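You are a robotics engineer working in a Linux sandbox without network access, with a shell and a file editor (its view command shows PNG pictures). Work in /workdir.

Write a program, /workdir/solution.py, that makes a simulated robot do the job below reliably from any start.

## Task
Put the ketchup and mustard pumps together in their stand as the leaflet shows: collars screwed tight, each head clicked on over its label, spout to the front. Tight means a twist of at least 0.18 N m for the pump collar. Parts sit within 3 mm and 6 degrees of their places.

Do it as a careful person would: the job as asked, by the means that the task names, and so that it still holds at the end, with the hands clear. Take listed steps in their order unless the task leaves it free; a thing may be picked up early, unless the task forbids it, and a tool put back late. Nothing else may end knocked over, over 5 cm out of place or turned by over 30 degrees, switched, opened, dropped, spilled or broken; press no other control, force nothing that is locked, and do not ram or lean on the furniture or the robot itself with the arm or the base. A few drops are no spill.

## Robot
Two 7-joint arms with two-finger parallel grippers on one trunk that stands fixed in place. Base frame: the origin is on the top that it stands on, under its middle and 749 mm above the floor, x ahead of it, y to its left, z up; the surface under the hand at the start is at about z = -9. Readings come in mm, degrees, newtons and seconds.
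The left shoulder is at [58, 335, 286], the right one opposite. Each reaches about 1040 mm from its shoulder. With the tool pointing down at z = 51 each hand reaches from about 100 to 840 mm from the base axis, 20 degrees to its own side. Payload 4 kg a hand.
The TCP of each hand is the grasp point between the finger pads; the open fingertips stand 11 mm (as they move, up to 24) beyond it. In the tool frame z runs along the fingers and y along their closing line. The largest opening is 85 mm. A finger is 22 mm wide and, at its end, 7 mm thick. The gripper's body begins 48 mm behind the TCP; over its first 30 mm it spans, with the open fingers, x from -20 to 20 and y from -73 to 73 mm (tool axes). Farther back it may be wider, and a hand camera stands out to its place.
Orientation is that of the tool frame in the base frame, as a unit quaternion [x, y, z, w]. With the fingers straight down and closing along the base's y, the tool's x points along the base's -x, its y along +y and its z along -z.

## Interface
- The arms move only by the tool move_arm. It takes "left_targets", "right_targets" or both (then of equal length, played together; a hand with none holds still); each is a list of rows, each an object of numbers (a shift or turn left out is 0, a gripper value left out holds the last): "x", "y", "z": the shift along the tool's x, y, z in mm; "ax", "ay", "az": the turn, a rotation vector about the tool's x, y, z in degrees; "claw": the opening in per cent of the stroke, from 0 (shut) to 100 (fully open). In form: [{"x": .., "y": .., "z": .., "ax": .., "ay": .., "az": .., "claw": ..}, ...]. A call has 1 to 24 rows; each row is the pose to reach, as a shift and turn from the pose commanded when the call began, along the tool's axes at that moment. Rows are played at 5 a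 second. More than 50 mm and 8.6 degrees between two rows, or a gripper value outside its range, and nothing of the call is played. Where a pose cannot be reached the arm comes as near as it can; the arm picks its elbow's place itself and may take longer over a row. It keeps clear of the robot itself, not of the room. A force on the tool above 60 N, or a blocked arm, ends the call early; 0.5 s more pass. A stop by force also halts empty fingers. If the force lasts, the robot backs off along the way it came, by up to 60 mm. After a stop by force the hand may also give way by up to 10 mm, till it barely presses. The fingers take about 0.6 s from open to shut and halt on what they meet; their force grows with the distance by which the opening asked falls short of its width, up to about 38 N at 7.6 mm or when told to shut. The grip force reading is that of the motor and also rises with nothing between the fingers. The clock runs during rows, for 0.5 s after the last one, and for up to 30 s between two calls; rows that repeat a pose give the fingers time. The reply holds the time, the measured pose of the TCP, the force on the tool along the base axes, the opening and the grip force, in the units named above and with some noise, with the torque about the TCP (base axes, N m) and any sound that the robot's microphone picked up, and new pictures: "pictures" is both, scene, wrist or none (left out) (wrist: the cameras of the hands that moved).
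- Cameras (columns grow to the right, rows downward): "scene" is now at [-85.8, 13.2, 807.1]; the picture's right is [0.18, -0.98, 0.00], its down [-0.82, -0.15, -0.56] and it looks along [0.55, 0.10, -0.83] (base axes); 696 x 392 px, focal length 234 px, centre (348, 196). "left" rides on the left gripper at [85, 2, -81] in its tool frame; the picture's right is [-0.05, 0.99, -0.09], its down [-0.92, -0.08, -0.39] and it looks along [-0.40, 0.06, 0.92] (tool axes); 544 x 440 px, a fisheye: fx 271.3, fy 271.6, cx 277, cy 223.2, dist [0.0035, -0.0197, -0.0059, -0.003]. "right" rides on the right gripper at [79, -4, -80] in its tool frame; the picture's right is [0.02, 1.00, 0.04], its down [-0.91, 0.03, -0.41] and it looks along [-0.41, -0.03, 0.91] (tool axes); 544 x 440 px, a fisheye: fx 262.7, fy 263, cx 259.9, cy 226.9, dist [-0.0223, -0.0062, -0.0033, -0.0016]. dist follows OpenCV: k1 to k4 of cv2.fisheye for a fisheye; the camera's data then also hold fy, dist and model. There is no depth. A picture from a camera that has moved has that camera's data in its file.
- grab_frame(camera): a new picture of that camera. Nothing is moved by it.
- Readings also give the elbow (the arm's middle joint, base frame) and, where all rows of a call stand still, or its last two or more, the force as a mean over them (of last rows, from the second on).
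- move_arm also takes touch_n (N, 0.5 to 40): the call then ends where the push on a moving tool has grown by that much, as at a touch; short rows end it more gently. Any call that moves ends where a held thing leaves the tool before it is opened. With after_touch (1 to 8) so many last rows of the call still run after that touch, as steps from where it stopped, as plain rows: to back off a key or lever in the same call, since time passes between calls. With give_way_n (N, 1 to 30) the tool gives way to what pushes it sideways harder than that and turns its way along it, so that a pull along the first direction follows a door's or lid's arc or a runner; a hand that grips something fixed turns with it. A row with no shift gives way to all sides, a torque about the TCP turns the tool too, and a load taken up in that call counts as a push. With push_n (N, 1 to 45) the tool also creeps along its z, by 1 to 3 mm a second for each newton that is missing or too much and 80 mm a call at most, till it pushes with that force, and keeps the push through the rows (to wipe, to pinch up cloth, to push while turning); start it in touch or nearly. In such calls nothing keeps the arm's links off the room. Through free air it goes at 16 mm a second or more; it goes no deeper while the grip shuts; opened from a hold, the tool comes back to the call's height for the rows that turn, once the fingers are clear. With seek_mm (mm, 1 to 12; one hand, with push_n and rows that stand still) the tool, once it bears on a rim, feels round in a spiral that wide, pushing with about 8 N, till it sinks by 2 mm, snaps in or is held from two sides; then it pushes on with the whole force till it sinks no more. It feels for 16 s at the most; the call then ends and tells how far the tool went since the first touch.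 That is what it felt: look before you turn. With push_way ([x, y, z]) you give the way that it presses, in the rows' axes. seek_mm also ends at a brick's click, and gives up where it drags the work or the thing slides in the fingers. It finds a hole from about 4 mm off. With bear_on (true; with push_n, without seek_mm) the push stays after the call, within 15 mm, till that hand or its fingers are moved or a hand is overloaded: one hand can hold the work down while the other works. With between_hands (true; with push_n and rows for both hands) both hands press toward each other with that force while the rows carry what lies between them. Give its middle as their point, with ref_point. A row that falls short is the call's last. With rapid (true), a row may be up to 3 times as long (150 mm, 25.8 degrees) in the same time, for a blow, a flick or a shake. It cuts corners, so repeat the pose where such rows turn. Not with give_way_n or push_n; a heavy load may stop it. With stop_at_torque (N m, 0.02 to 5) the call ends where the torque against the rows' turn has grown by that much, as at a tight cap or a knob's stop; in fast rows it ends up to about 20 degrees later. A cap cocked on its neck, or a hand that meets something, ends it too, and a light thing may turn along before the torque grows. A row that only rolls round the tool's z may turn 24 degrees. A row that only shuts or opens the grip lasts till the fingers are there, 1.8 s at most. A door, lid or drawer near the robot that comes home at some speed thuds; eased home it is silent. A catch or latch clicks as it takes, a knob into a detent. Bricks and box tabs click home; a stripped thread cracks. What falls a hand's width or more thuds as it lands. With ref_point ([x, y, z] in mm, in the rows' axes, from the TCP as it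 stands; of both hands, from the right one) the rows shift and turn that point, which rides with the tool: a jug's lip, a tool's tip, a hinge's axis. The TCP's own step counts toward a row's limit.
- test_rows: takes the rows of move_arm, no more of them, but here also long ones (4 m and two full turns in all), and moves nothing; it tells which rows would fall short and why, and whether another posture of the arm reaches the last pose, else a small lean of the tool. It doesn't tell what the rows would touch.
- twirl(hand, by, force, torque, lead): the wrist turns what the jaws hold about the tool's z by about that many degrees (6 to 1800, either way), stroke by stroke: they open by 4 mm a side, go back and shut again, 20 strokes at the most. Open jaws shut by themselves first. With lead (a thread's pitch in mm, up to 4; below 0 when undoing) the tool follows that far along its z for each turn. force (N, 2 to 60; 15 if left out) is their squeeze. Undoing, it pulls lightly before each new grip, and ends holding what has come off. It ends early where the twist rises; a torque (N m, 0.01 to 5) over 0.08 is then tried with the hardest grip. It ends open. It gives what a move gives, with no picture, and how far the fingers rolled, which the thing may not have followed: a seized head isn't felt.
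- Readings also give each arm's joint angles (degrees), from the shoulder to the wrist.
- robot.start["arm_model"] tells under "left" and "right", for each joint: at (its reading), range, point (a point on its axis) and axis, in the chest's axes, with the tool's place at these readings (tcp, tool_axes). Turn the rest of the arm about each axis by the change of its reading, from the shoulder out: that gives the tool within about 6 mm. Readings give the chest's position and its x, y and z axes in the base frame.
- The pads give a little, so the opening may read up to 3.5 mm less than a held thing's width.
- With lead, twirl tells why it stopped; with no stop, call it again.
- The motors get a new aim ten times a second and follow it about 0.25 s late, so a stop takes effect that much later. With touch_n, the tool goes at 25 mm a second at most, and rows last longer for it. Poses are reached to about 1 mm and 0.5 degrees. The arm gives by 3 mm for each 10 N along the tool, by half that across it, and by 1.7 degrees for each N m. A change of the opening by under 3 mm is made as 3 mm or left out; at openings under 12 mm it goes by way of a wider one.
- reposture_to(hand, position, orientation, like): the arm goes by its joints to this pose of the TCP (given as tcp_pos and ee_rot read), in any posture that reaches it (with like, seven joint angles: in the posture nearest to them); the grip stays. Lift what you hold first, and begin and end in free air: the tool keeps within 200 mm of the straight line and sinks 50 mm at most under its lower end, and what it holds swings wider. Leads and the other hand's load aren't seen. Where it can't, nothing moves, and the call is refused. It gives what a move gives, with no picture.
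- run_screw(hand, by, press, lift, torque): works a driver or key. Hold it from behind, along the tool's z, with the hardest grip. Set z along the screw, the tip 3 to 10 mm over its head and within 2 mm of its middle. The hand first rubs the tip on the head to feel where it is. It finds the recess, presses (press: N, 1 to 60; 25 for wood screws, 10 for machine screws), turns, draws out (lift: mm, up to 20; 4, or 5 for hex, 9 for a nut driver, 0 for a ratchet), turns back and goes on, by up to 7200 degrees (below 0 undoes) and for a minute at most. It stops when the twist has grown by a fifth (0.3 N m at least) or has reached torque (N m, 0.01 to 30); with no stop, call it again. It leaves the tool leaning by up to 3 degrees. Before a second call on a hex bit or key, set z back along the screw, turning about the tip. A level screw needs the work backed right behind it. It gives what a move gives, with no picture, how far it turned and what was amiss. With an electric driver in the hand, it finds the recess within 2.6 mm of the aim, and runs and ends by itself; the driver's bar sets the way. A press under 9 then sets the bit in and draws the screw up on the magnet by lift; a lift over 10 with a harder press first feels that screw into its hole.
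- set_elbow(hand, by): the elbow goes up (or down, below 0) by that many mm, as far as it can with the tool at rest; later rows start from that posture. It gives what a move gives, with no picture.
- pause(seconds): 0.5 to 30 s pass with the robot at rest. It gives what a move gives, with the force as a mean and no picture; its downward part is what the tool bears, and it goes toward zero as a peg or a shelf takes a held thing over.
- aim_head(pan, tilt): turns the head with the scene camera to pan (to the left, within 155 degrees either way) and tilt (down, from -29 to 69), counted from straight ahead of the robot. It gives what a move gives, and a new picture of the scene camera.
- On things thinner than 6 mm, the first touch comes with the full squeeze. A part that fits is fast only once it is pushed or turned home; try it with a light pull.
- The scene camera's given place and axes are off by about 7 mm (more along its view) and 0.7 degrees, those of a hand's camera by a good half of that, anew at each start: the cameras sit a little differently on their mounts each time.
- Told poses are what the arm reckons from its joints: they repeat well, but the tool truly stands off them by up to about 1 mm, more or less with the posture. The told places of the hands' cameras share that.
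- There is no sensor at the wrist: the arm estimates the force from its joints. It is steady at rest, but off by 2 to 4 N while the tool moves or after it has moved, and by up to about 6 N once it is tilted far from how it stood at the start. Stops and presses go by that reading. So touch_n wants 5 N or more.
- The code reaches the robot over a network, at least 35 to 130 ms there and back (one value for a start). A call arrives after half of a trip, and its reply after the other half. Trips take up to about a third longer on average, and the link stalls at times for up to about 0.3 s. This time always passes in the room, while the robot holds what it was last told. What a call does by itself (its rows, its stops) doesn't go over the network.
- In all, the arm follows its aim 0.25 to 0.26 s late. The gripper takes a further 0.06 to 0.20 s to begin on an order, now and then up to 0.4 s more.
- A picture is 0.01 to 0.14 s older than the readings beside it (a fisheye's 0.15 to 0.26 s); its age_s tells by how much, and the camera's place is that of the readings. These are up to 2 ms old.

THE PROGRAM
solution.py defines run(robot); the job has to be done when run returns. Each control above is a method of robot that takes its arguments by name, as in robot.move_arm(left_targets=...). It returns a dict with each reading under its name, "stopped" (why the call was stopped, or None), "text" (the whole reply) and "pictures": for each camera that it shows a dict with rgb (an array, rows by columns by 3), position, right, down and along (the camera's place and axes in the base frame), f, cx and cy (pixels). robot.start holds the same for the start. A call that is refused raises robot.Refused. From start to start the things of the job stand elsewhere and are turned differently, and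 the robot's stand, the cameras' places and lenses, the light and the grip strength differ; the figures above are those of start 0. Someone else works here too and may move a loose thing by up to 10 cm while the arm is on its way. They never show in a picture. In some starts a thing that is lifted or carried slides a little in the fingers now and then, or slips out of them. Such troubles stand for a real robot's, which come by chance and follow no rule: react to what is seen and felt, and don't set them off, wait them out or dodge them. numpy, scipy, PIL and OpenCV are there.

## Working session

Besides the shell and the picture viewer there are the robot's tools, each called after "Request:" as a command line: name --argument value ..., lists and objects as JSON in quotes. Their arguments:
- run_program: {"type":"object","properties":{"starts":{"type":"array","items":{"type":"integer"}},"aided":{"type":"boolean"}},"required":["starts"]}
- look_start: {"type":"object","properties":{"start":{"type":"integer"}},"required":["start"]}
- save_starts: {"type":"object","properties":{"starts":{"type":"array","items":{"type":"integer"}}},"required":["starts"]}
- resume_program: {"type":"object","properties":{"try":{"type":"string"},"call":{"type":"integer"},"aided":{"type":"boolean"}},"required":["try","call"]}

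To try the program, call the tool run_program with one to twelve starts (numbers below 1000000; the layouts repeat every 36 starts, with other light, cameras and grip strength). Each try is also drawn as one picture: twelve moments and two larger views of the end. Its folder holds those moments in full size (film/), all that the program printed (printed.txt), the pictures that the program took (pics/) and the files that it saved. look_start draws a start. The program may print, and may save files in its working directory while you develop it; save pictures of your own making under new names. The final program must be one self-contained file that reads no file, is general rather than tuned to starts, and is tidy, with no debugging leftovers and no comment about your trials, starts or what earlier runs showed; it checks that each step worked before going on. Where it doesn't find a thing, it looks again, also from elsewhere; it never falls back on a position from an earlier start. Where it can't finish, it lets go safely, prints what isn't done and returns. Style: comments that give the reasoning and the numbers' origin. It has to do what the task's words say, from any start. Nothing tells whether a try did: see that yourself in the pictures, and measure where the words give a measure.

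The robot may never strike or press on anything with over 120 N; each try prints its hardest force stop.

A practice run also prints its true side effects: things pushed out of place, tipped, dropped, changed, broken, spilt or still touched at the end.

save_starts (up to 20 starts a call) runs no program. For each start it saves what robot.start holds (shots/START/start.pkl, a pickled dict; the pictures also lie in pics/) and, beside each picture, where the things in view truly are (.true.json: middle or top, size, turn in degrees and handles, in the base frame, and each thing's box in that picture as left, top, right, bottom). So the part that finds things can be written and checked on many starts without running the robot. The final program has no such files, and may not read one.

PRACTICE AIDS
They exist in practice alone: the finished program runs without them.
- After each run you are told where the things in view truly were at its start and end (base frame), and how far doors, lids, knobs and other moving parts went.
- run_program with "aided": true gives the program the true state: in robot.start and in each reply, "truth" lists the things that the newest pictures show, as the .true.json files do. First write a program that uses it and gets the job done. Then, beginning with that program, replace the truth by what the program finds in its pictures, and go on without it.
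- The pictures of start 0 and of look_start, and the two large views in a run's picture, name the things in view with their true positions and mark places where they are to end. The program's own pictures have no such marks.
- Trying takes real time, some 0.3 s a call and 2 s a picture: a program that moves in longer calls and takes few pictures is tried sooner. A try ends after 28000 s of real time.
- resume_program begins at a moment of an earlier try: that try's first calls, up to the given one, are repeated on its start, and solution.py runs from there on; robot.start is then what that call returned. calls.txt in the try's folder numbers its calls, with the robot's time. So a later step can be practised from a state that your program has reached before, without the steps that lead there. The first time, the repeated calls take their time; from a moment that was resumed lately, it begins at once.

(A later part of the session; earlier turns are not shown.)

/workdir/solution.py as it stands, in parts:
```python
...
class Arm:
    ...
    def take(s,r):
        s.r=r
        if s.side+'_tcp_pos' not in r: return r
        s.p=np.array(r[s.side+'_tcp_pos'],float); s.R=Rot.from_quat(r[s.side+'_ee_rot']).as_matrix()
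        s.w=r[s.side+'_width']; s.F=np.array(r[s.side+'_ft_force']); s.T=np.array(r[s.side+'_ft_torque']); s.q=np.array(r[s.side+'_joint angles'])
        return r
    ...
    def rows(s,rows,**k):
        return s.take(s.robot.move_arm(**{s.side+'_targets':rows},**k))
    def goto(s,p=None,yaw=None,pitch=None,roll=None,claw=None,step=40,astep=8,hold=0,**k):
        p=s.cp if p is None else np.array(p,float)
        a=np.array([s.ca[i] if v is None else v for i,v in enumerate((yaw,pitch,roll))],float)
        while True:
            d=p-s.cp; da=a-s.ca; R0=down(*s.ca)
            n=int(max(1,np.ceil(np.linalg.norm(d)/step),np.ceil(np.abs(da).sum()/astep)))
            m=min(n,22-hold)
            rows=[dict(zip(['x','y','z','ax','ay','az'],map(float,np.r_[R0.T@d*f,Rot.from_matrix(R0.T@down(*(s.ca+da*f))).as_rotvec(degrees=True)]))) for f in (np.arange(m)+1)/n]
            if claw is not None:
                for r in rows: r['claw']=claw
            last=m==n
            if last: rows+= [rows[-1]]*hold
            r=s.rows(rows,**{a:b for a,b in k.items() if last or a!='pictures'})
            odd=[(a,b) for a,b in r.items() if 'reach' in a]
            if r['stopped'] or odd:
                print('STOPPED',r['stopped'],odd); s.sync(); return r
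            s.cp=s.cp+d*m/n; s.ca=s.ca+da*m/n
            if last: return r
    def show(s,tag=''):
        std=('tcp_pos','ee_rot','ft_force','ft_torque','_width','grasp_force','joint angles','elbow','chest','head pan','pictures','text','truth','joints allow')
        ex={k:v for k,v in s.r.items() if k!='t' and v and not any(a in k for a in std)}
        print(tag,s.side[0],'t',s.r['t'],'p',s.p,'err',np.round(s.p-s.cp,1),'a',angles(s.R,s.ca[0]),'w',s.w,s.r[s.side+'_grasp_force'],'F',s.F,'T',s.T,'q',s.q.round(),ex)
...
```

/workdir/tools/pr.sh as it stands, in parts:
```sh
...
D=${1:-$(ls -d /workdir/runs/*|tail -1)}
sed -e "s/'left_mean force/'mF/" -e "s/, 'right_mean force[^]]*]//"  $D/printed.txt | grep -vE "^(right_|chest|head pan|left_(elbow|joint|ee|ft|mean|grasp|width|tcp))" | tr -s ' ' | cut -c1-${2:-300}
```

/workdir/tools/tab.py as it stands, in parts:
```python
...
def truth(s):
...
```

View /workdir/m.png

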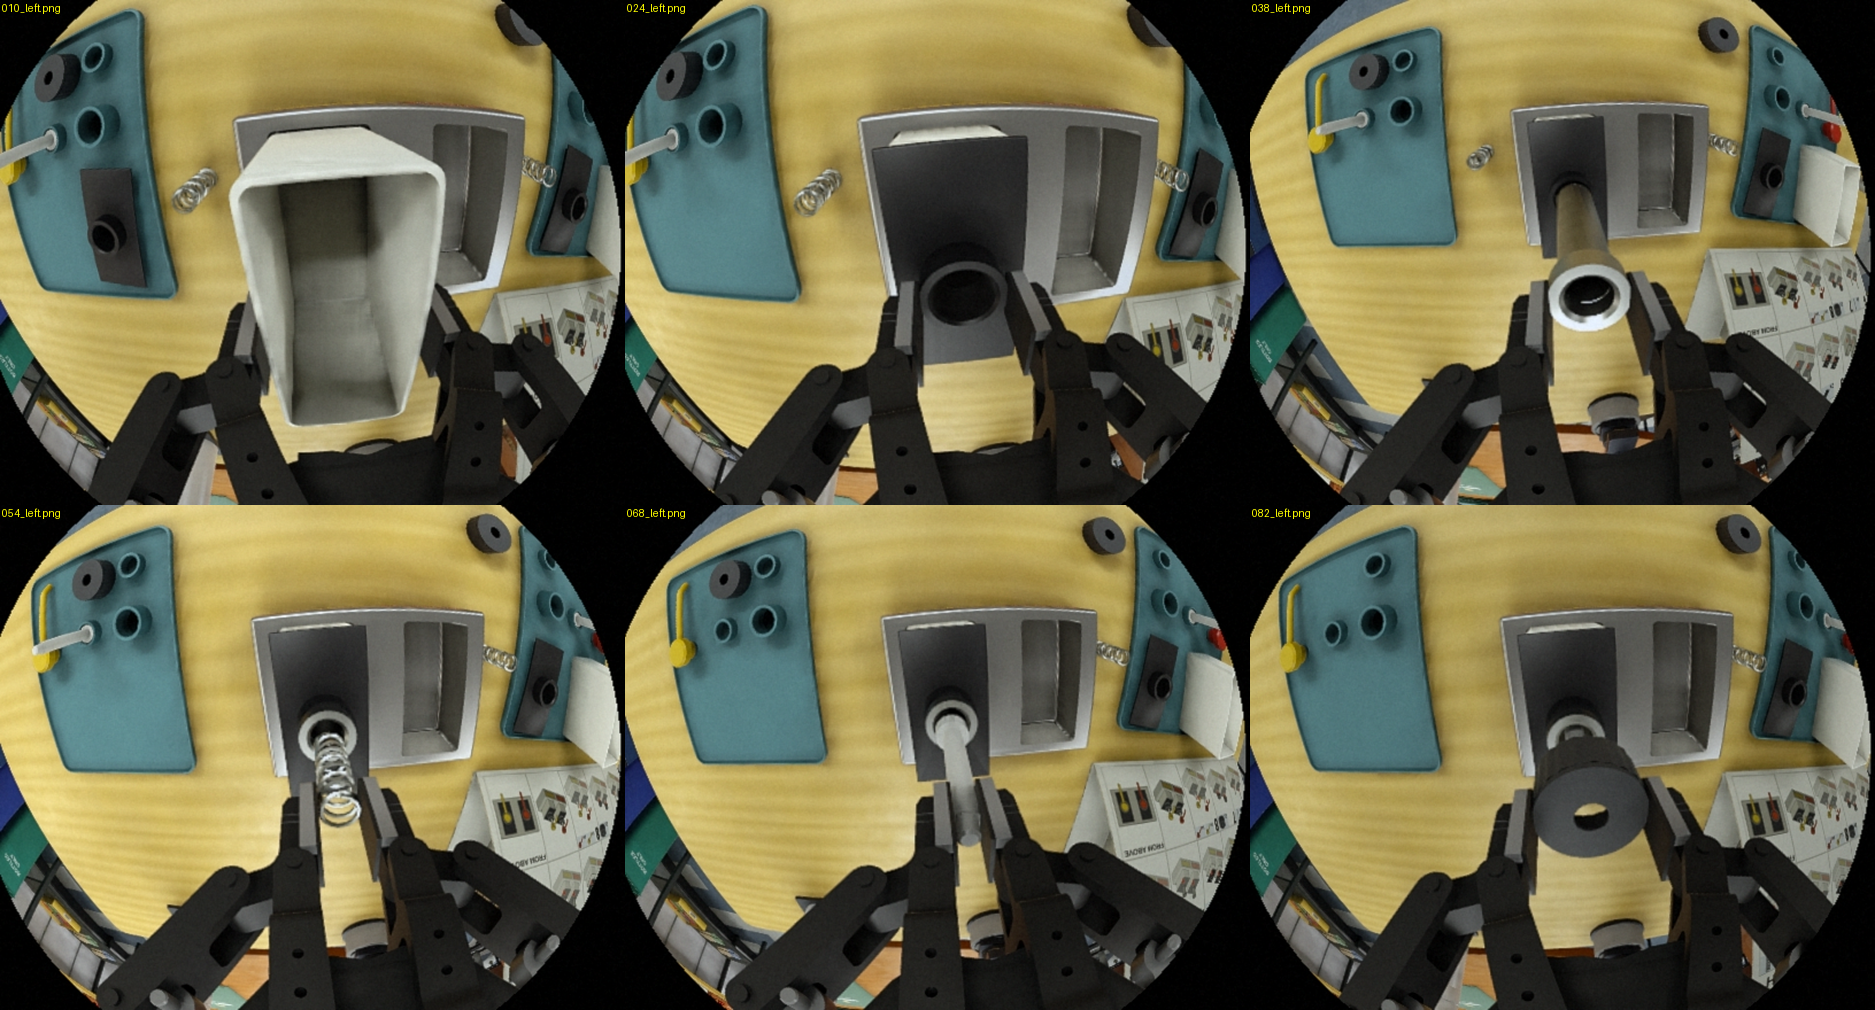

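```bash
cd /workdir; mkdir -p src dev
cat > tools/build.sh <<'E'
#!/bin/bash
# build.sh [dev file ...]
cd /workdir; python3 - "$@" <<'P'
import glob,sys
t='\n\n'.join(open(f).read().strip('\n')+'\n' for f in sorted(glob.glob('src/*.py')))
open('sol.py','w').write(t)
open('solution.py','w').write(t+''.join('\n\n'+open(f).read() for f in sys.argv[1:]))
P
python3 -c "import solution"
E
chmod +x tools/build.sh
cat > src/00_head.py <<'E'
"""Assemble the ketchup and mustard pumps in their stand.

Units are mm, degrees and newtons; places are in the base frame unless a name says otherwise.
"""
import itertools

import cv2
import numpy as np
from scipy import ndimage
from scipy.spatial.transform import Rotation

UP = np.array([0.0, 0.0, 1.0])


class Trouble(Exception):
    """A step did not work out; the message says what was seen or felt."""


# ---------------------------------------------------------------- frames

def turn(vector):
    """Rotation matrix of a rotation vector in degrees."""
    return cv2.Rodrigues(np.radians(np.asarray(vector, float)))[0]


def turn_vector(rot):
    return Rotation.from_matrix(rot).as_rotvec(degrees=True)


def about_z(angle):
    return turn([0, 0, angle])


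def about_y(angle):
    return turn([0, angle, 0])


def heading(vector):
    return np.degrees(np.arctan2(vector[1], vector[0]))


def wrap(angle, period=360):
    return (angle + period / 2) % period - period / 2


def norm(vectors):
    return np.linalg.norm(vectors, axis=-1)


def unit(vectors):
    return vectors / (norm(vectors)[..., None] + 1e-12)


class Pose:
    """A rigid frame: where its origin is and how its axes (the columns of rot) point."""

    def __init__(self, pos=(0, 0, 0), rot=None):
        self.pos = np.array(pos, float)
        self.rot = np.eye(3) if rot is None else rot

    def __matmul__(self, other):
        return Pose(self.outer(other.pos), self.rot @ other.rot)

    def inverse(self):
        return Pose(-self.pos @ self.rot, self.rot.T)

    def outer(self, points):
        """Points given in this frame, seen from the frame that it lies in."""
        return np.asarray(points) @ self.rot.T + self.pos

    def inner(self, points):
        return (np.asarray(points) - self.pos) @ self.rot

    def shifted(self, shift):
        return Pose(self.pos + shift, self.rot)

    def at_height(self, z):
        return Pose([self.pos[0], self.pos[1], z], self.rot)

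    @property
    def yaw(self):
        return heading(self.rot[:, 0])

    @property
    def tilt(self):
        return np.degrees(np.arccos(np.clip(self.rot[2, 2], -1, 1)))


def hand_down(yaw, lean=0.0):
    """Tool axes with the fingers down and the camera's side (tool x) toward yaw.

    A lean turns the tool about its closing line, so the pads stay upright; above 0 it takes the
    wrist toward the camera's side.
    """
    return about_z(yaw) @ about_y(lean) @ np.diag([1.0, -1.0, -1.0])
E
cat > src/10_view.py <<'E'
# ---------------------------------------------------------------- pictures

class View:
    """A picture of a hand's fisheye camera, with the pose and the opening of that hand."""

    def __init__(self, side, picture, tool, opening):
        self.side, self.tool, self.opening = side, tool, opening
        self.rgb = np.ascontiguousarray(picture["rgb"], np.uint8)
        axes = np.array([picture["right"], picture["down"], picture["along"]], float).T
        self.told = Pose(picture["position"], Rotation.from_matrix(axes).as_matrix())
        self.camera = self.told
        self.focal = np.array([picture["f"], picture["fy"]], float)
        # The told centre counts from the picture's corner, OpenCV from the first pixel's middle.
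        self.centre = np.array([picture["cx"], picture["cy"]], float) - 0.5
        self.dist = np.array(picture["dist"], float)

    def _stretch(self, angle):
        k, a2 = self.dist, angle * angle
        return 1 + a2 * (k[0] + a2 * (k[1] + a2 * (k[2] + a2 * k[3])))

    def pixels(self, points):
        """Where base-frame points show. The lens ends near 1.2 rad; the cap keeps its model sane."""
        local = self.camera.inner(points)
        radius = np.hypot(local[..., 0], local[..., 1]) + 1e-9
        angle = np.minimum(np.arctan2(radius, local[..., 2]), 1.35)
        return self.centre + self.focal * local[..., :2] * (angle * self._stretch(angle) / radius)[..., None]

    def rays(self, pixels):
        """Unit lines of sight through pixels, in the camera's axes."""
        flat = (pixels - self.centre) / self.focal
        angle = radius = norm(flat)
        for _ in range(8):
            angle = np.minimum(radius / self._stretch(angle), 1.35)
        return np.concatenate([unit(flat) * np.sin(angle)[..., None], np.cos(angle)[..., None]], -1)
E
cat > src/50_arm.py <<'E'
# ---------------------------------------------------------------- arms

STROKE = 85.0


def finger_reach(opening):
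    """How far the fingertips stand beyond the TCP: 11 mm open, 24.5 shut, on links of 57 mm."""
    return np.sqrt(57.15 ** 2 - (opening / 2 - 5.6) ** 2) - 32.6


class Arm:
    """One arm: its readings, the pose last commanded (aim) and its ways of moving."""

    def __init__(self, robot, side):
        self.robot, self.side = robot, side
        self.sign = 1 if side == "left" else -1
        model = robot.start["arm_model"][side]
        joints = np.array(model["point"])
        self.shoulder = joints[1] + robot.start["chest position"]
        self.upper, self.fore = norm(joints[3] - joints[1]), norm(joints[5] - joints[3])
        self.hand = norm(model["tcp"] - joints[5])
        self._read(robot.start)
        self.aim = self.tool

    def _read(self, reply):
        side = self.side
        self.tool = Pose(reply[side + "_tcp_pos"], Rotation.from_quat(reply[side + "_ee_rot"]).as_matrix())
        self.opening = reply[side + "_width"]
        self.force = np.array(reply.get(side + "_mean force", reply[side + "_ft_force"]))
        self.joints = np.array(reply[side + "_joint angles"])
        return reply

    def posture(self, pose):
        wrist = pose.pos - self.hand * pose.rot[:, 2] - self.shoulder
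        span, a, b = norm(wrist), self.upper, self.fore
        if span >= a + b or span <= a - b:
            return None
        elbow = 180 - np.degrees(np.arccos((a * a + b * b - span * span) / (2 * a * b)))
        lift = np.degrees(np.arccos(wrist[2] / span) - np.arccos((a * a + span * span - b * b) / (2 * a * span)))
        rest = (about_z(heading(wrist)) @ about_y(lift + elbow)).T @ pose.rot
        twist, roll = heading(rest[:, 2]), heading([rest[2, 0], -rest[2, 1]])
        bend = np.degrees(np.arccos(np.clip(rest[2, 2], -1, 1)))
        return np.array([-self.sign * heading(wrist), lift, 0, elbow, self.sign * twist, bend, self.sign * roll])

    def swing(self, pose):
        reply = self.robot.reposture_to(hand=self.side, position=pose.pos.tolist(),
                                        orientation=Rotation.from_matrix(pose.rot).as_quat().tolist(),
                                        like=self.posture(pose).tolist())
        self.aim = pose
        return self._read(reply)

    def look(self):
        reply = self._read(self.robot.move_arm(**{self.side + "_targets": [{}]}, pictures="wrist"))
        self.reply = reply
        return View(self.side, reply["pictures"][self.side], self.tool, self.opening)
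E
cat > dev/survey0.py <<'E'
import pickle,time
np.set_printoptions(suppress=True,precision=1,linewidth=200)
def run(robot):
    arms=[Arm(robot,'left'),Arm(robot,'right')]
    log=[]; truth={}
    def go(a,p):
        t=time.time()
        try: r=a.swing(p)
        except robot.Refused as e: print('REFUSED',e); return
        print(a.side,r['t'],'real %.1f'%(time.time()-t),p.pos,'err',a.tool.pos-p.pos,turn_vector(a.tool.rot@p.rot.T),'dq',a.joints-a.posture(p),r['stopped'])
    def rest(a): go(a,Pose(a.shoulder*[1,1,0]+about_z(35*a.sign)[:,0]*420+330*UP,hand_down(35*a.sign)))
    def look(a,xy,yaw,lean,roll=0):
        R=hand_down(yaw,lean)@turn([roll,0,0])
        p=np.r_[xy,0]-R@[82,0,-80]; p[2]=312
        w=(p-R[:,2]*a.hand-a.shoulder)[:2]; p[:2]+=unit(w)*(np.clip(norm(w),260,610)-norm(w))
        go(a,Pose(p,R)); a.look(); r=a.reply
        log.append(dict(side=a.side,pic=r['pictures'][a.side],pos=a.tool.pos,rot=a.tool.rot,w=a.opening))
        for t in r['truth']: truth[t['name'],tuple(t['centre'])]=t
    rest(arms[1])
    for a in arms:
        s=a.sign
        look(a,(560,50+s*40),0,0)
        look(a,(480,50+s*20),-s*80,12)
        look(a,(450,50+s*190),s*70,-15)
        st=[t for t in truth.values() if 'stand' in t['name']][0]
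        F=Pose(st['centre'],about_z(st['yaw']-90))
        for v,u,dy,lean in ((210,30,0,-12),(150,200,-30,15),(170,400,25,0),(0,440,70,5),(-30,300,0,20),(0,170,-70,5)):
            look(a,F.outer([v,s*u,0])[:2],F.yaw+s*dy,lean)
        rest(a)
    pickle.dump(dict(log=log,truth=list(truth.values())),open('survey.pkl','wb'))
E
tools/build.sh dev/survey0.py
```

```text
(no output)
```

Request:
run_program --starts '[5,6,2]' --aided true

```text
start 5: the program ran to its end; ended at 138 s after 39 calls; force stops 0; side effects: none; picture: runs/009_start5/film.png
truly, at the start (base frame, mm): sauce jar middle [682.0, -306.0, 50.0], turned 118.0 degrees; pump lid middle [593.0, -238.0, 13.0], turned -52.0 degrees; pump barrel middle [482.0, -236.0, 57.0], turned 37.0 degrees; pump spring middle [314.0, 172.0, 30.0], turned -64.0 degrees; pump plunger middle [692.0, -225.0, 49.0], turned -96.0 degrees; sauce jar middle [204.0, 138.0, 50.0], turned -24.0 degrees; pump lid middle [275.0, 69.0, 13.0], turned -46.0 degrees; pump barrel middle [179.0, 314.0, 57.0], turned -152.0 degrees; pump spring middle [75.0, 145.0, 26.0], turned 18.0 degrees; pump plunger middle [785.0, -187.0, 49.0], turned 92.0 degrees; pump collar middle [751.0, -158.0, 13.0], turned 112.0 degrees; ketchup pump head middle [849.0, -280.0, 10.0], turned -4.0 degrees; pump collar middle [363.0, 194.0, 13.0], turned -61.0 degrees; mustard pump head middle [289.0, 240.0, 18.0], turned 132.0 degrees; sauce pump stand middle [416.0, -77.0, 26.0], turned 139.0 degrees; sauce pump leaflet middle [380.0, -459.0, 125.0], turned 150.0 degrees
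truly, at the end (base frame, mm): sauce jar middle [682.0, -306.0, 50.0], turned 118.0 degrees; pump lid middle [593.0, -238.0, 13.0], turned -52.0 degrees; pump barrel middle [482.0, -236.0, 57.0], turned 37.0 degrees; pump spring middle [314.0, 172.0, 30.0], turned -64.0 degrees; pump plunger middle [692.0, -225.0, 49.0], turned -96.0 degrees; sauce jar middle [204.0, 138.0, 50.0], turned -24.0 degrees; pump lid middle [275.0, 69.0, 13.0], turned -46.0 degrees; pump barrel middle [179.0, 314.0, 57.0], turned -152.0 degrees; pump spring middle [75.0, 145.0, 26.0], turned 18.0 degrees; pump plunger middle [785.0, -187.0, 49.0], turned 92.0 degrees; pump collar middle [751.0, -158.0, 13.0], turned 112.0 degrees; ketchup pump head middle [849.0, -280.0, 10.0], turned -4.0 degrees; pump collar middle [363.0, 194.0, 13.0], turned -61.0 degrees; mustard pump head middle [289.0, 240.0, 18.0], turned 132.0 degrees; sauce pump leaflet middle [380.0, -459.0, 125.0], turned 150.0 degrees
0.2] dq [-0.6  0.   0.3 -0.1 -0.1  0.   0.7] None
left 17.5 real 6.8 [478.  90. 312.] err [-0.2  0.1  0.3] [-0.2  0.   0.1] dq [ 0.2 -0.4  1.7  0.7 -0.9 -0.4  1.4] None
left 23.0 real 3.0 [463.2 165.4 312. ] err [ 0.4  0.2 -0.2] [-0.1  0.1  0.2] dq [-2.3 -0.1 -2.1  0.2  0.8 -0.  -0.1] None
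left 32.3 real 5.9 [430. 185. 312.] err [-0.1  0.1 -0.1] [-0.1  0.2  0.2] dq [ 0.4 -0.4  2.   0.5 -0.7 -0.4  1.6] None
left 34.9 real 1.2 [489.4  53.2 312. ] err [ 0.1 -0.4 -0.3] [ 0.1 -0.  -0.2] dq [-0.9 -0.3 -0.5  0.5  0.3 -0.3  0.6] None
left 38.6 real 1.8 [269.  134.9 312. ] err [0.1 0.3 0.5] [ 0.  -0.2  0.3] dq [-3.4 -0.4 -2.4  0.4  0.4 -0.1  0.5] None
left 43.1 real 2.6 [273.1 185.3 312. ] err [-0.3 -0.2  0.4] [-0.  -0.2 -0. ] dq [-2.3 -0.5 -0.9  0.3 -0.1  0.1  1.4] None
left 58.4 real 9.4 [148.2  62.7 312. ] err [ 0.1  0.2 -0.5] [ 0.  -0.2  0. ] dq [-0.5 -0.7  0.2  0.7  0.2 -0.1  0.6] None
left 73.6 real 10.2 [101.4  18.4 312. ] err [-0.  -0.1 -0.3] [0.1 0.1 0.1] dq [-3.9 -0.4 -2.8  0.4 -0.3  0.7  1.1] None
left 78.5 real 2.8 [204.9  66.3 312. ] err [-0.2  0.1  0. ] [-0.1  0.3  0. ] dq [-1.  -0.5  0.1  0.6 -0.1  0.1  1.1] None
left 84.1 real 3.5 [404.9 576.4 330. ] err [ 0.2  0.2 -0.3] [ 0.  -0.1 -0.1] dq [ 1.2  0.4  2.6 -0.6 -0.7  0.1  1.5] None
right 88.1 real 2.8 [478.  10. 312.] err [-0.3  0.4 -0.4] [-0.2  0.1 -0.1] dq [-0.7 -0.6 -1.   1.   0.7 -0.2 -0.2] None
right 93.6 real 3.3 [463.2 -65.4 312. ] err [-0.4 -0.4 -0.1] [-0.1  0.   0.1] dq [-1.1 -0.8 -1.4  1.2  0.8 -0.5 -0.2] None
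right 102.9 real 6.2 [430. -85. 312.] err [0.1 0.1 0.1] [-0.2  0.1 -0.1] dq [ 0.2 -0.6  0.9  0.7 -0.3 -0.2  0.6] None
right 110.9 real 5.2 [534.7  13.8 312. ] err [-0.5 -0.2 -0.1] [-0.1  0.2 -0.2] dq [-0.9 -0.5 -0.9  0.8  0.4 -0.1 -0.2] None
right 114.7 real 2.3 [ 615.4 -204.3  312. ] err [-0.2 -0.8  0.3] [-0.1  0.1 -0.2] dq [-0.6 -0.7 -0.3  1.4  0.3 -0.6  0.1] None
right 118.5 real 2.3 [ 662.5 -256.4  312. ] err [-0.5 -0.2  0. ] [0.2 0.2 0. ] dq [-0.2 -0.7  1.7  1.2 -1.4 -0.4  1.2] None
right 121.8 real 1.9 [ 642.3 -333.6  312. ] err [ 0.2 -0.5 -0.2] [ 0.2 -0.1 -0.2] dq [-0.5 -0.5  0.5  1.1 -0.4 -0.7  0.7] None
right 126.6 real 3.1 [ 554.2 -375.3  312. ] err [-0.7 -0.  -0.4] [ 0.2 -0.2 -0.2] dq [-1.2 -0.6 -0.9  1.   0.4 -0.7 -0.1] None
right 131.2 real 3.0 [ 587.3 -266.1  312. ] err [ 0.3 -0.4  0.3] [-0.3  0.1  0. ] dq [-1.8 -0.2 -2.4  0.4  1.4  0.1 -0.5] None
right 138.1 real 4.6 [ 401.5 -575.4  330. ] err [-0.1 -0.1  0.2] [0.  0.1 0.1] dq [-0.1  0.1  1.1 -0.2 -0.2  0.2  1.2] None

start 6: the program ran to its end; ended at 110 s after 39 calls; force stops 0; side effects: none; picture: runs/009_start6/film.png
truly, at the start (base frame, mm): sauce jar middle [495.0, -343.0, 50.0], turned -107.0 degrees; pump lid middle [538.0, -232.0, 16.0], turned -110.0 degrees; pump barrel middle [557.0, -152.0, 57.0], turned -171.0 degrees; pump spring middle [406.0, -216.0, 28.0], turned -124.0 degrees; pump plunger middle [619.0, -298.0, 49.0], turned 130.0 degrees; sauce jar middle [466.0, 346.0, 50.0], turned -75.0 degrees; pump lid middle [506.0, 242.0, 16.0], turned -96.0 degrees; pump barrel middle [481.0, 438.0, 57.0], turned -74.0 degrees; pump spring middle [371.0, 268.0, 28.0], turned 120.0 degrees; pump plunger middle [560.0, 304.0, 49.0], turned -17.0 degrees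; pump collar middle [666.0, -329.0, 16.0], turned -58.0 degrees; ketchup pump head middle [620.0, -389.0, 20.0], turned 74.0 degrees; pump collar middle [613.0, 328.0, 16.0], turned 151.0 degrees; mustard pump head middle [591.0, 368.0, 20.0], turned 104.0 degrees; mustard pump tray middle [546.0, 291.0, 13.0], turned 104.0 degrees; sauce pump stand middle [486.0, 6.0, 28.0], turned 94.0 degrees
truly, at the end (base frame, mm): sauce jar middle [495.0, -343.0, 50.0], turned -107.0 degrees; pump lid middle [538.0, -232.0, 16.0], turned -110.0 degrees; pump barrel middle [557.0, -152.0, 57.0], turned -171.0 degrees; pump spring middle [406.0, -216.0, 28.0], turned -124.0 degrees; pump plunger middle [619.0, -298.0, 49.0], turned 130.0 degrees; sauce jar middle [466.0, 346.0, 50.0], turned -75.0 degrees; pump lid middle [506.0, 242.0, 16.0], turned -96.0 degrees; pump barrel middle [481.0, 438.0, 57.0], turned -74.0 degrees; pump spring middle [371.0, 268.0, 28.0], turned 120.0 degrees; pump plunger middle [560.0, 304.0, 49.0], turned -17.0 degrees; pump collar middle [666.0, -329.0, 16.0], turned -58.0 degrees; ketchup pump head middle [620.0, -389.0, 20.0], turned 74.0 degrees; pump collar middle [613.0, 328.0, 16.0], turned 151.0 degrees; mustard pump head middle [591.0, 368.0, 20.0], turned 104.0 degrees; sauce pump leaflet middle [259.0, -310.0, 125.0], turned 105.0 degrees
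 0.  -0.3] dq [ 1.2  0.4  2.8 -0.6 -0.8  0.2  1.3] None
left 16.6 real 5.8 [478.  90. 312.] err [-0.4 -0.1  0.3] [ 0.2  0.1 -0.2] dq [ 0.5  0.8  0.9 -1.3 -0.3  0.7  0.5] None
left 22.1 real 2.9 [463.2 165.4 312. ] err [-0.1  0.1 -0.2] [-0.3 -0.   0.2] dq [-1.9  0.7 -2.6 -1.1  0.7  0.3 -0.8] None
left 31.4 real 5.1 [430. 185. 312.] err [ 0.   0.1 -0.1] [ 0.1  0.2 -0.2] dq [ 0.1  0.8  0.3 -1.1 -0.   0.4  0.5] None
left 36.6 real 2.9 [630.   46.1 312. ] err [ 0.6  0.5 -0.8] [0.1 0.2 0.3] dq [ 0.3  1.1  0.8 -2.  -0.6  1.   0.2] None
left 40.6 real 2.2 [531.9 259.8 312. ] err [-0.2 -0.1 -0.2] [-0.2 -0.2 -0.1] dq [-0.7  0.6 -1.5 -1.1  0.5  0.2 -0.5] None
left 44.0 real 1.7 [556.  377.1 312. ] err [0.  0.8 0.6] [ 0.2  0.1 -0. ] dq [ 1.2  0.6  1.3 -1.  -0.4  0.5  0.1] None
left 47.6 real 1.8 [430.9 359.7 312. ] err [-0.5 -0.3  0.3] [ 0.   0.2 -0. ] dq [ 2.6  0.5  2.6 -0.7 -0.4  0.4  0.1] None
left 52.0 real 2.3 [331.  295.9 312. ] err [-0.1 -0.1  0. ] [-0.  -0.1 -0.2] dq [-0.6  0.6 -1.2 -0.8  0.2  0.1 -0.4] None
left 56.5 real 2.4 [438.1 256.6 312. ] err [ 0.  -0.5  0.3] [ 0.2  0.1 -0.2] dq [-0.3  0.8 -0.7 -1.1  0.3  0.4 -0.2] None
left 60.6 real 2.4 [408.4 567.6 330. ] err [ 0.3 -0.1 -0.1] [-0.1  0.1  0.3] dq [ 0.6  0.4  0.2 -0.5 -0.2  0.2 -0.6] None
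right 64.6 real 2.7 [478.  10. 312.] err [-0.2  0.3 -0.1] [ 0.2 -0.2 -0.2] dq [-1.1 -0.6 -1.   1.2  0.5 -0.8 -0. ] None
right 70.2 real 3.1 [463.2 -65.4 312. ] err [0.2 0.4 0.3] [ 0.2 -0.  -0.2] dq [-1.5 -0.3 -1.6  0.6  0.7 -0.3 -0.1] None
right 79.5 real 5.6 [430. -85. 312.] err [-0.2  0.1  0.2] [-0.1  0.2  0.1] dq [ 0.3 -0.3  1.4  0.5 -0.5 -0.1  1.3] None
right 85.4 real 3.6 [634.2 -13.7 312. ] err [-0.4  0.3 -0.3] [-0.2 -0.1  0. ] dq [-1.  -0.5 -1.6  1.1  1.4 -0.5 -0.1] None
right 89.4 real 2.3 [ 566.8 -238.9  312. ] err [-0.4 -0.7  0.2] [-0.   0.1 -0.1] dq [-1.6 -0.2 -2.   0.3  1.3 -0.  -0. ] None
right 92.9 real 2.0 [ 606.9 -351.8  312. ] err [ 0.5 -0.3  0.5] [0.  0.  0.1] dq [-1.   0.2 -0.4 -0.4  0.2  0.2  0.7] None
right 96.5 real 2.0 [ 480.6 -351.9  312. ] err [-0.  -0.6  0.1] [ 0.2 -0.2  0. ] dq [-0.3 -0.2  1.1  0.2 -0.5 -0.2  1.4] None
right 100.9 real 2.7 [ 372.8 -302.6  312. ] err [-0.1  0.3  0. ] [-0.2  0.  -0. ] dq [-2.   0.1 -1.7 -0.   0.7  0.   0.2] None
right 105.4 real 2.7 [ 473.4 -248.8  312. ] err [-0.2  0.5  0.1] [ 0.1 -0.1  0.1] dq [-2.1 -0.2 -1.5  0.4  0.4 -0.3  0.6] None
right 109.8 real 2.6 [ 404.2 -576.3  330. ] err [ 0.4 -0.2  0.2] [0.1 0.2 0.2] dq [ 0.7  0.6  2.  -0.8 -0.6  0.5  1.5] None

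start 2: the program ran to its end; ended at 114 s after 39 calls; force stops 0; side effects: none; picture: runs/009_start2/film.png
truly, at the start (base frame, mm): sauce jar middle [461.0, -156.0, 46.0], turned 63.0 degrees; pump lid middle [489.0, -56.0, 9.0], turned 64.0 degrees; pump barrel middle [647.0, 14.0, 53.0], turned 64.0 degrees; pump spring middle [592.0, -94.0, 26.0], turned 174.0 degrees; pump plunger middle [617.0, -210.0, 45.0], turned -116.0 degrees; sauce jar middle [468.0, 509.0, 46.0], turned -79.0 degrees; pump lid middle [481.0, 424.0, 9.0], turned -86.0 degrees; pump barrel middle [670.0, 322.0, 53.0], turned -91.0 degrees; pump spring middle [509.0, 326.0, 22.0], turned 165.0 degrees; pump plunger middle [572.0, 464.0, 45.0], turned -15.0 degrees; pump collar middle [645.0, -107.0, 9.0], turned -91.0 degrees; ketchup pump head middle [591.0, -183.0, 14.0], turned 82.0 degrees; pump collar middle [620.0, 463.0, 9.0], turned -74.0 degrees; mustard pump head middle [517.0, 607.0, 6.0], turned -114.0 degrees; sauce pump leaflet middle [231.0, -59.0, 123.0], turned 86.0 degrees; ketchup pump tray middle [535.0, -106.0, 6.0], turned 82.0 degrees
truly, at the end (base frame, mm): sauce jar middle [461.0, -156.0, 46.0], turned 63.0 degrees; pump lid middle [489.0, -56.0, 9.0], turned 64.0 degrees; pump barrel middle [647.0, 14.0, 53.0], turned 64.0 degrees; pump spring middle [592.0, -94.0, 26.0], turned 174.0 degrees; pump plunger middle [617.0, -210.0, 45.0], turned -116.0 degrees; sauce jar middle [468.0, 509.0, 46.0], turned -79.0 degrees; pump lid middle [481.0, 424.0, 9.0], turned -86.0 degrees; pump barrel middle [670.0, 322.0, 53.0], turned -91.0 degrees; pump spring middle [509.0, 326.0, 22.0], turned 165.0 degrees; pump plunger middle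 [572.0, 464.0, 45.0], turned -15.0 degrees; pump collar middle [645.0, -107.0, 9.0], turned -91.0 degrees; ketchup pump head middle [591.0, -183.0, 14.0], turned 82.0 degrees; pump collar middle [620.0, 463.0, 9.0], turned -74.0 degrees; mustard pump head middle [517.0, 607.0, 6.0], turned -114.0 degrees; mustard pump tray middle [532.0, 463.0, 6.0], turned 91.0 degrees
rr [-0.1 -0.4  0.3] [ 0.1 -0.1 -0. ] dq [ 0.9  0.7  1.9 -0.8 -0.8  0.2  1.1] None
left 16.9 real 6.3 [478.  90. 312.] err [0.1 0.1 0.3] [-0.2  0.1 -0.2] dq [-0.2  0.8  0.2 -1.1 -0.3  0.5  0.7] None
left 22.5 real 3.2 [463.2 165.4 312. ] err [0.2 0.4 0.2] [-0.3  0.1  0. ] dq [-2.3  0.8 -3.  -1.1  0.9  0.4 -0.5] None
left 31.9 real 5.7 [430. 185. 312.] err [-0.3  0.3  0.4] [ 0.1 -0.2 -0.1] dq [ 0.7  0.5  1.1 -0.7 -0.1 -0.1  0.6] None
left 38.2 real 3.8 [636.4 215.  312. ] err [-0.1  0.3 -0.2] [0.1 0.1 0.2] dq [-0.2  0.9 -0.5 -1.4  0.4  0.6 -0.4] None
left 42.3 real 2.4 [553.5 435.  312. ] err [-0.3  0.2 -0.2] [-0.2 -0.3 -0. ] dq [-0.4  0.5 -0.9 -0.9  0.3  0.2 -0.4] None
left 45.9 real 1.9 [585.7 550.3 312. ] err [-0.1  0.3  0.3] [ 0.1 -0.3 -0. ] dq [ 0.4  0.4  0.6 -0.7 -0.4  0.1  0.1] None
left 49.4 real 1.8 [459.7 541.7 312. ] err [-0.6 -0.2  0.3] [ 0.1 -0.2 -0.1] dq [ 0.7  0.3  0.5 -0.3 -0.1 -0.1 -0.2] None
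left 54.0 real 2.4 [355.6 485.  312. ] err [0.1 0.  0.1] [-0.   0.1 -0.1] dq [ 0.2  0.7 -0.3 -0.8  0.1  0.4 -0.4] None
left 58.6 real 2.6 [459.7 438.3 312. ] err [0.3 0.1 0.3] [ 0.3 -0.   0.3] dq [-0.6  0.6 -1.4 -0.8  0.5  0.2 -1.1] None
left 64.3 real 3.3 [408.7 568.8 330. ] err [ 0.4  0.7 -0.4] [0.1 0.  0. ] dq [ 1.5  0.5  1.4 -0.5 -0.2  0.1 -0.2] None
right 68.4 real 2.9 [478.  10. 312.] err [-0.4  0.5  0. ] [-0.2  0.  -0.2] dq [-1.   0.2 -0.7 -0.2  0.5  0.2  0.2] None
right 74.0 real 3.1 [463.2 -65.4 312. ] err [-0.2 -0.4  0. ] [ 0.1 -0.1 -0. ] dq [-1.3 -0.1 -1.   0.2  0.5 -0.3  0.3] None
right 83.5 real 5.3 [430. -85. 312.] err [0.2 0.3 0.2] [0.  0.1 0.1] dq [-0.2  0.1  1.  -0.1 -0.4 -0.2  1.2] None
right 88.7 real 3.0 [567.5  88.8 312. ] err [ 0.2 -0.3 -0.7] [-0.1 -0.   0.1] dq [-1.4  0.1 -2.1  0.1  1.5 -0.1  0.1] None
right 92.6 real 2.4 [528. -79. 312.] err [-0.2 -0.1  0.6] [ 0.2  0.  -0.2] dq [-1.3  0.2 -1.8 -0.3  1.1  0.2 -0.2] None
right 96.3 real 2.0 [ 585.7 -180.3  312. ] err [-0.5 -0.3  0.2] [-0.  -0.1  0. ] dq [-0.4  0.2  0.5 -0.4 -0.2  0.1  0.8] None
right 100.2 real 2.2 [ 459.7 -171.7  312. ] err [-0.6  0.1  0.7] [-0.  -0.2 -0.3] dq [ 0.9 -0.   2.4 -0.1 -0.6  0.1  1.2] None
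right 104.8 real 2.8 [ 355.6 -115.   312. ] err [0.4 0.  0.1] [ 0.2 -0.2 -0. ] dq [-2.5  0.  -2.4 -0.2  0.8 -0.2  0.1] None
right 109.6 real 2.7 [459.7 -68.3 312. ] err [0.1 0.2 0.1] [0.1 0.  0.1] dq [-1.8  0.1 -1.7 -0.2  0.7  0.   0.2] None
right 114.3 real 3.1 [ 407.4 -574.8  330. ] err [-0.  -0.2 -0.1] [ 0.1 -0.1 -0.2] dq [-0.8  0.7 -0.4 -0.8 -0.1  0.1  0.2] None
```

```bash
cd /workdir; ls -lt runs/*/survey.pkl; cat $(ls -d runs/*start5|tail -1)/printed.txt | tr -s ' ' | cut -c1-160 | head -12
```

```text
-rw-r--r-- 1 agent agent 12939931 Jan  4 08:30 runs/009_start5/survey.pkl
-rw-r--r-- 1 agent agent 12939931 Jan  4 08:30 runs/009_start2/survey.pkl
-rw-r--r-- 1 agent agent 12939931 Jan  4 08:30 runs/009_start6/survey.pkl
right 8.0 real 5.4 [ 401.5 -575.4 330. ] err [0.3 0.2 0.1] [ 0. 0. -0.2] dq [-0.6 0. 0.3 -0.1 -0.1 0. 0.7] None
left 17.5 real 6.8 [478. 90. 312.] err [-0.2 0.1 0.3] [-0.2 0. 0.1] dq [ 0.2 -0.4 1.7 0.7 -0.9 -0.4 1.4] None
left 23.0 real 3.0 [463.2 165.4 312. ] err [ 0.4 0.2 -0.2] [-0.1 0.1 0.2] dq [-2.3 -0.1 -2.1 0.2 0.8 -0. -0.1] None
left 32.3 real 5.9 [430. 185. 312.] err [-0.1 0.1 -0.1] [-0.1 0.2 0.2] dq [ 0.4 -0.4 2. 0.5 -0.7 -0.4 1.6] None
left 34.9 real 1.2 [489.4 53.2 312. ] err [ 0.1 -0.4 -0.3] [ 0.1 -0. -0.2] dq [-0.9 -0.3 -0.5 0.5 0.3 -0.3 0.6] None
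left 38.6 real 1.8 [269. 134.9 312. ] err [0.1 0.3 0.5] [ 0. -0.2 0.3] dq [-3.4 -0.4 -2.4 0.4 0.4 -0.1 0.5] None
left 43.1 real 2.6 [273.1 185.3 312. ] err [-0.3 -0.2 0.4] [-0. -0.2 -0. ] dq [-2.3 -0.5 -0.9 0.3 -0.1 0.1 1.4] None
left 58.4 real 9.4 [148.2 62.7 312. ] err [ 0.1 0.2 -0.5] [ 0. -0.2 0. ] dq [-0.5 -0.7 0.2 0.7 0.2 -0.1 0.6] None
left 73.6 real 10.2 [101.4 18.4 312. ] err [-0. -0.1 -0.3] [0.1 0.1 0.1] dq [-3.9 -0.4 -2.8 0.4 -0.3 0.7 1.1] None
left 78.5 real 2.8 [204.9 66.3 312. ] err [-0.2 0.1 0. ] [-0.1 0.3 0. ] dq [-1. -0.5 0.1 0.6 -0.1 0.1 1.1] None
left 84.1 real 3.5 [404.9 576.4 330. ] err [ 0.2 0.2 -0.3] [ 0. -0.1 -0.1] dq [ 1.2 0.4 2.6 -0.6 -0.7 0.1 1.5] None
right 88.1 real 2.8 [478. 10. 312.] err [-0.3 0.4 -0.4] [-0.2 0.1 -0.1] dq [-0.7 -0.6 -1. 1. 0.7 -0.2 -0.2] None
```

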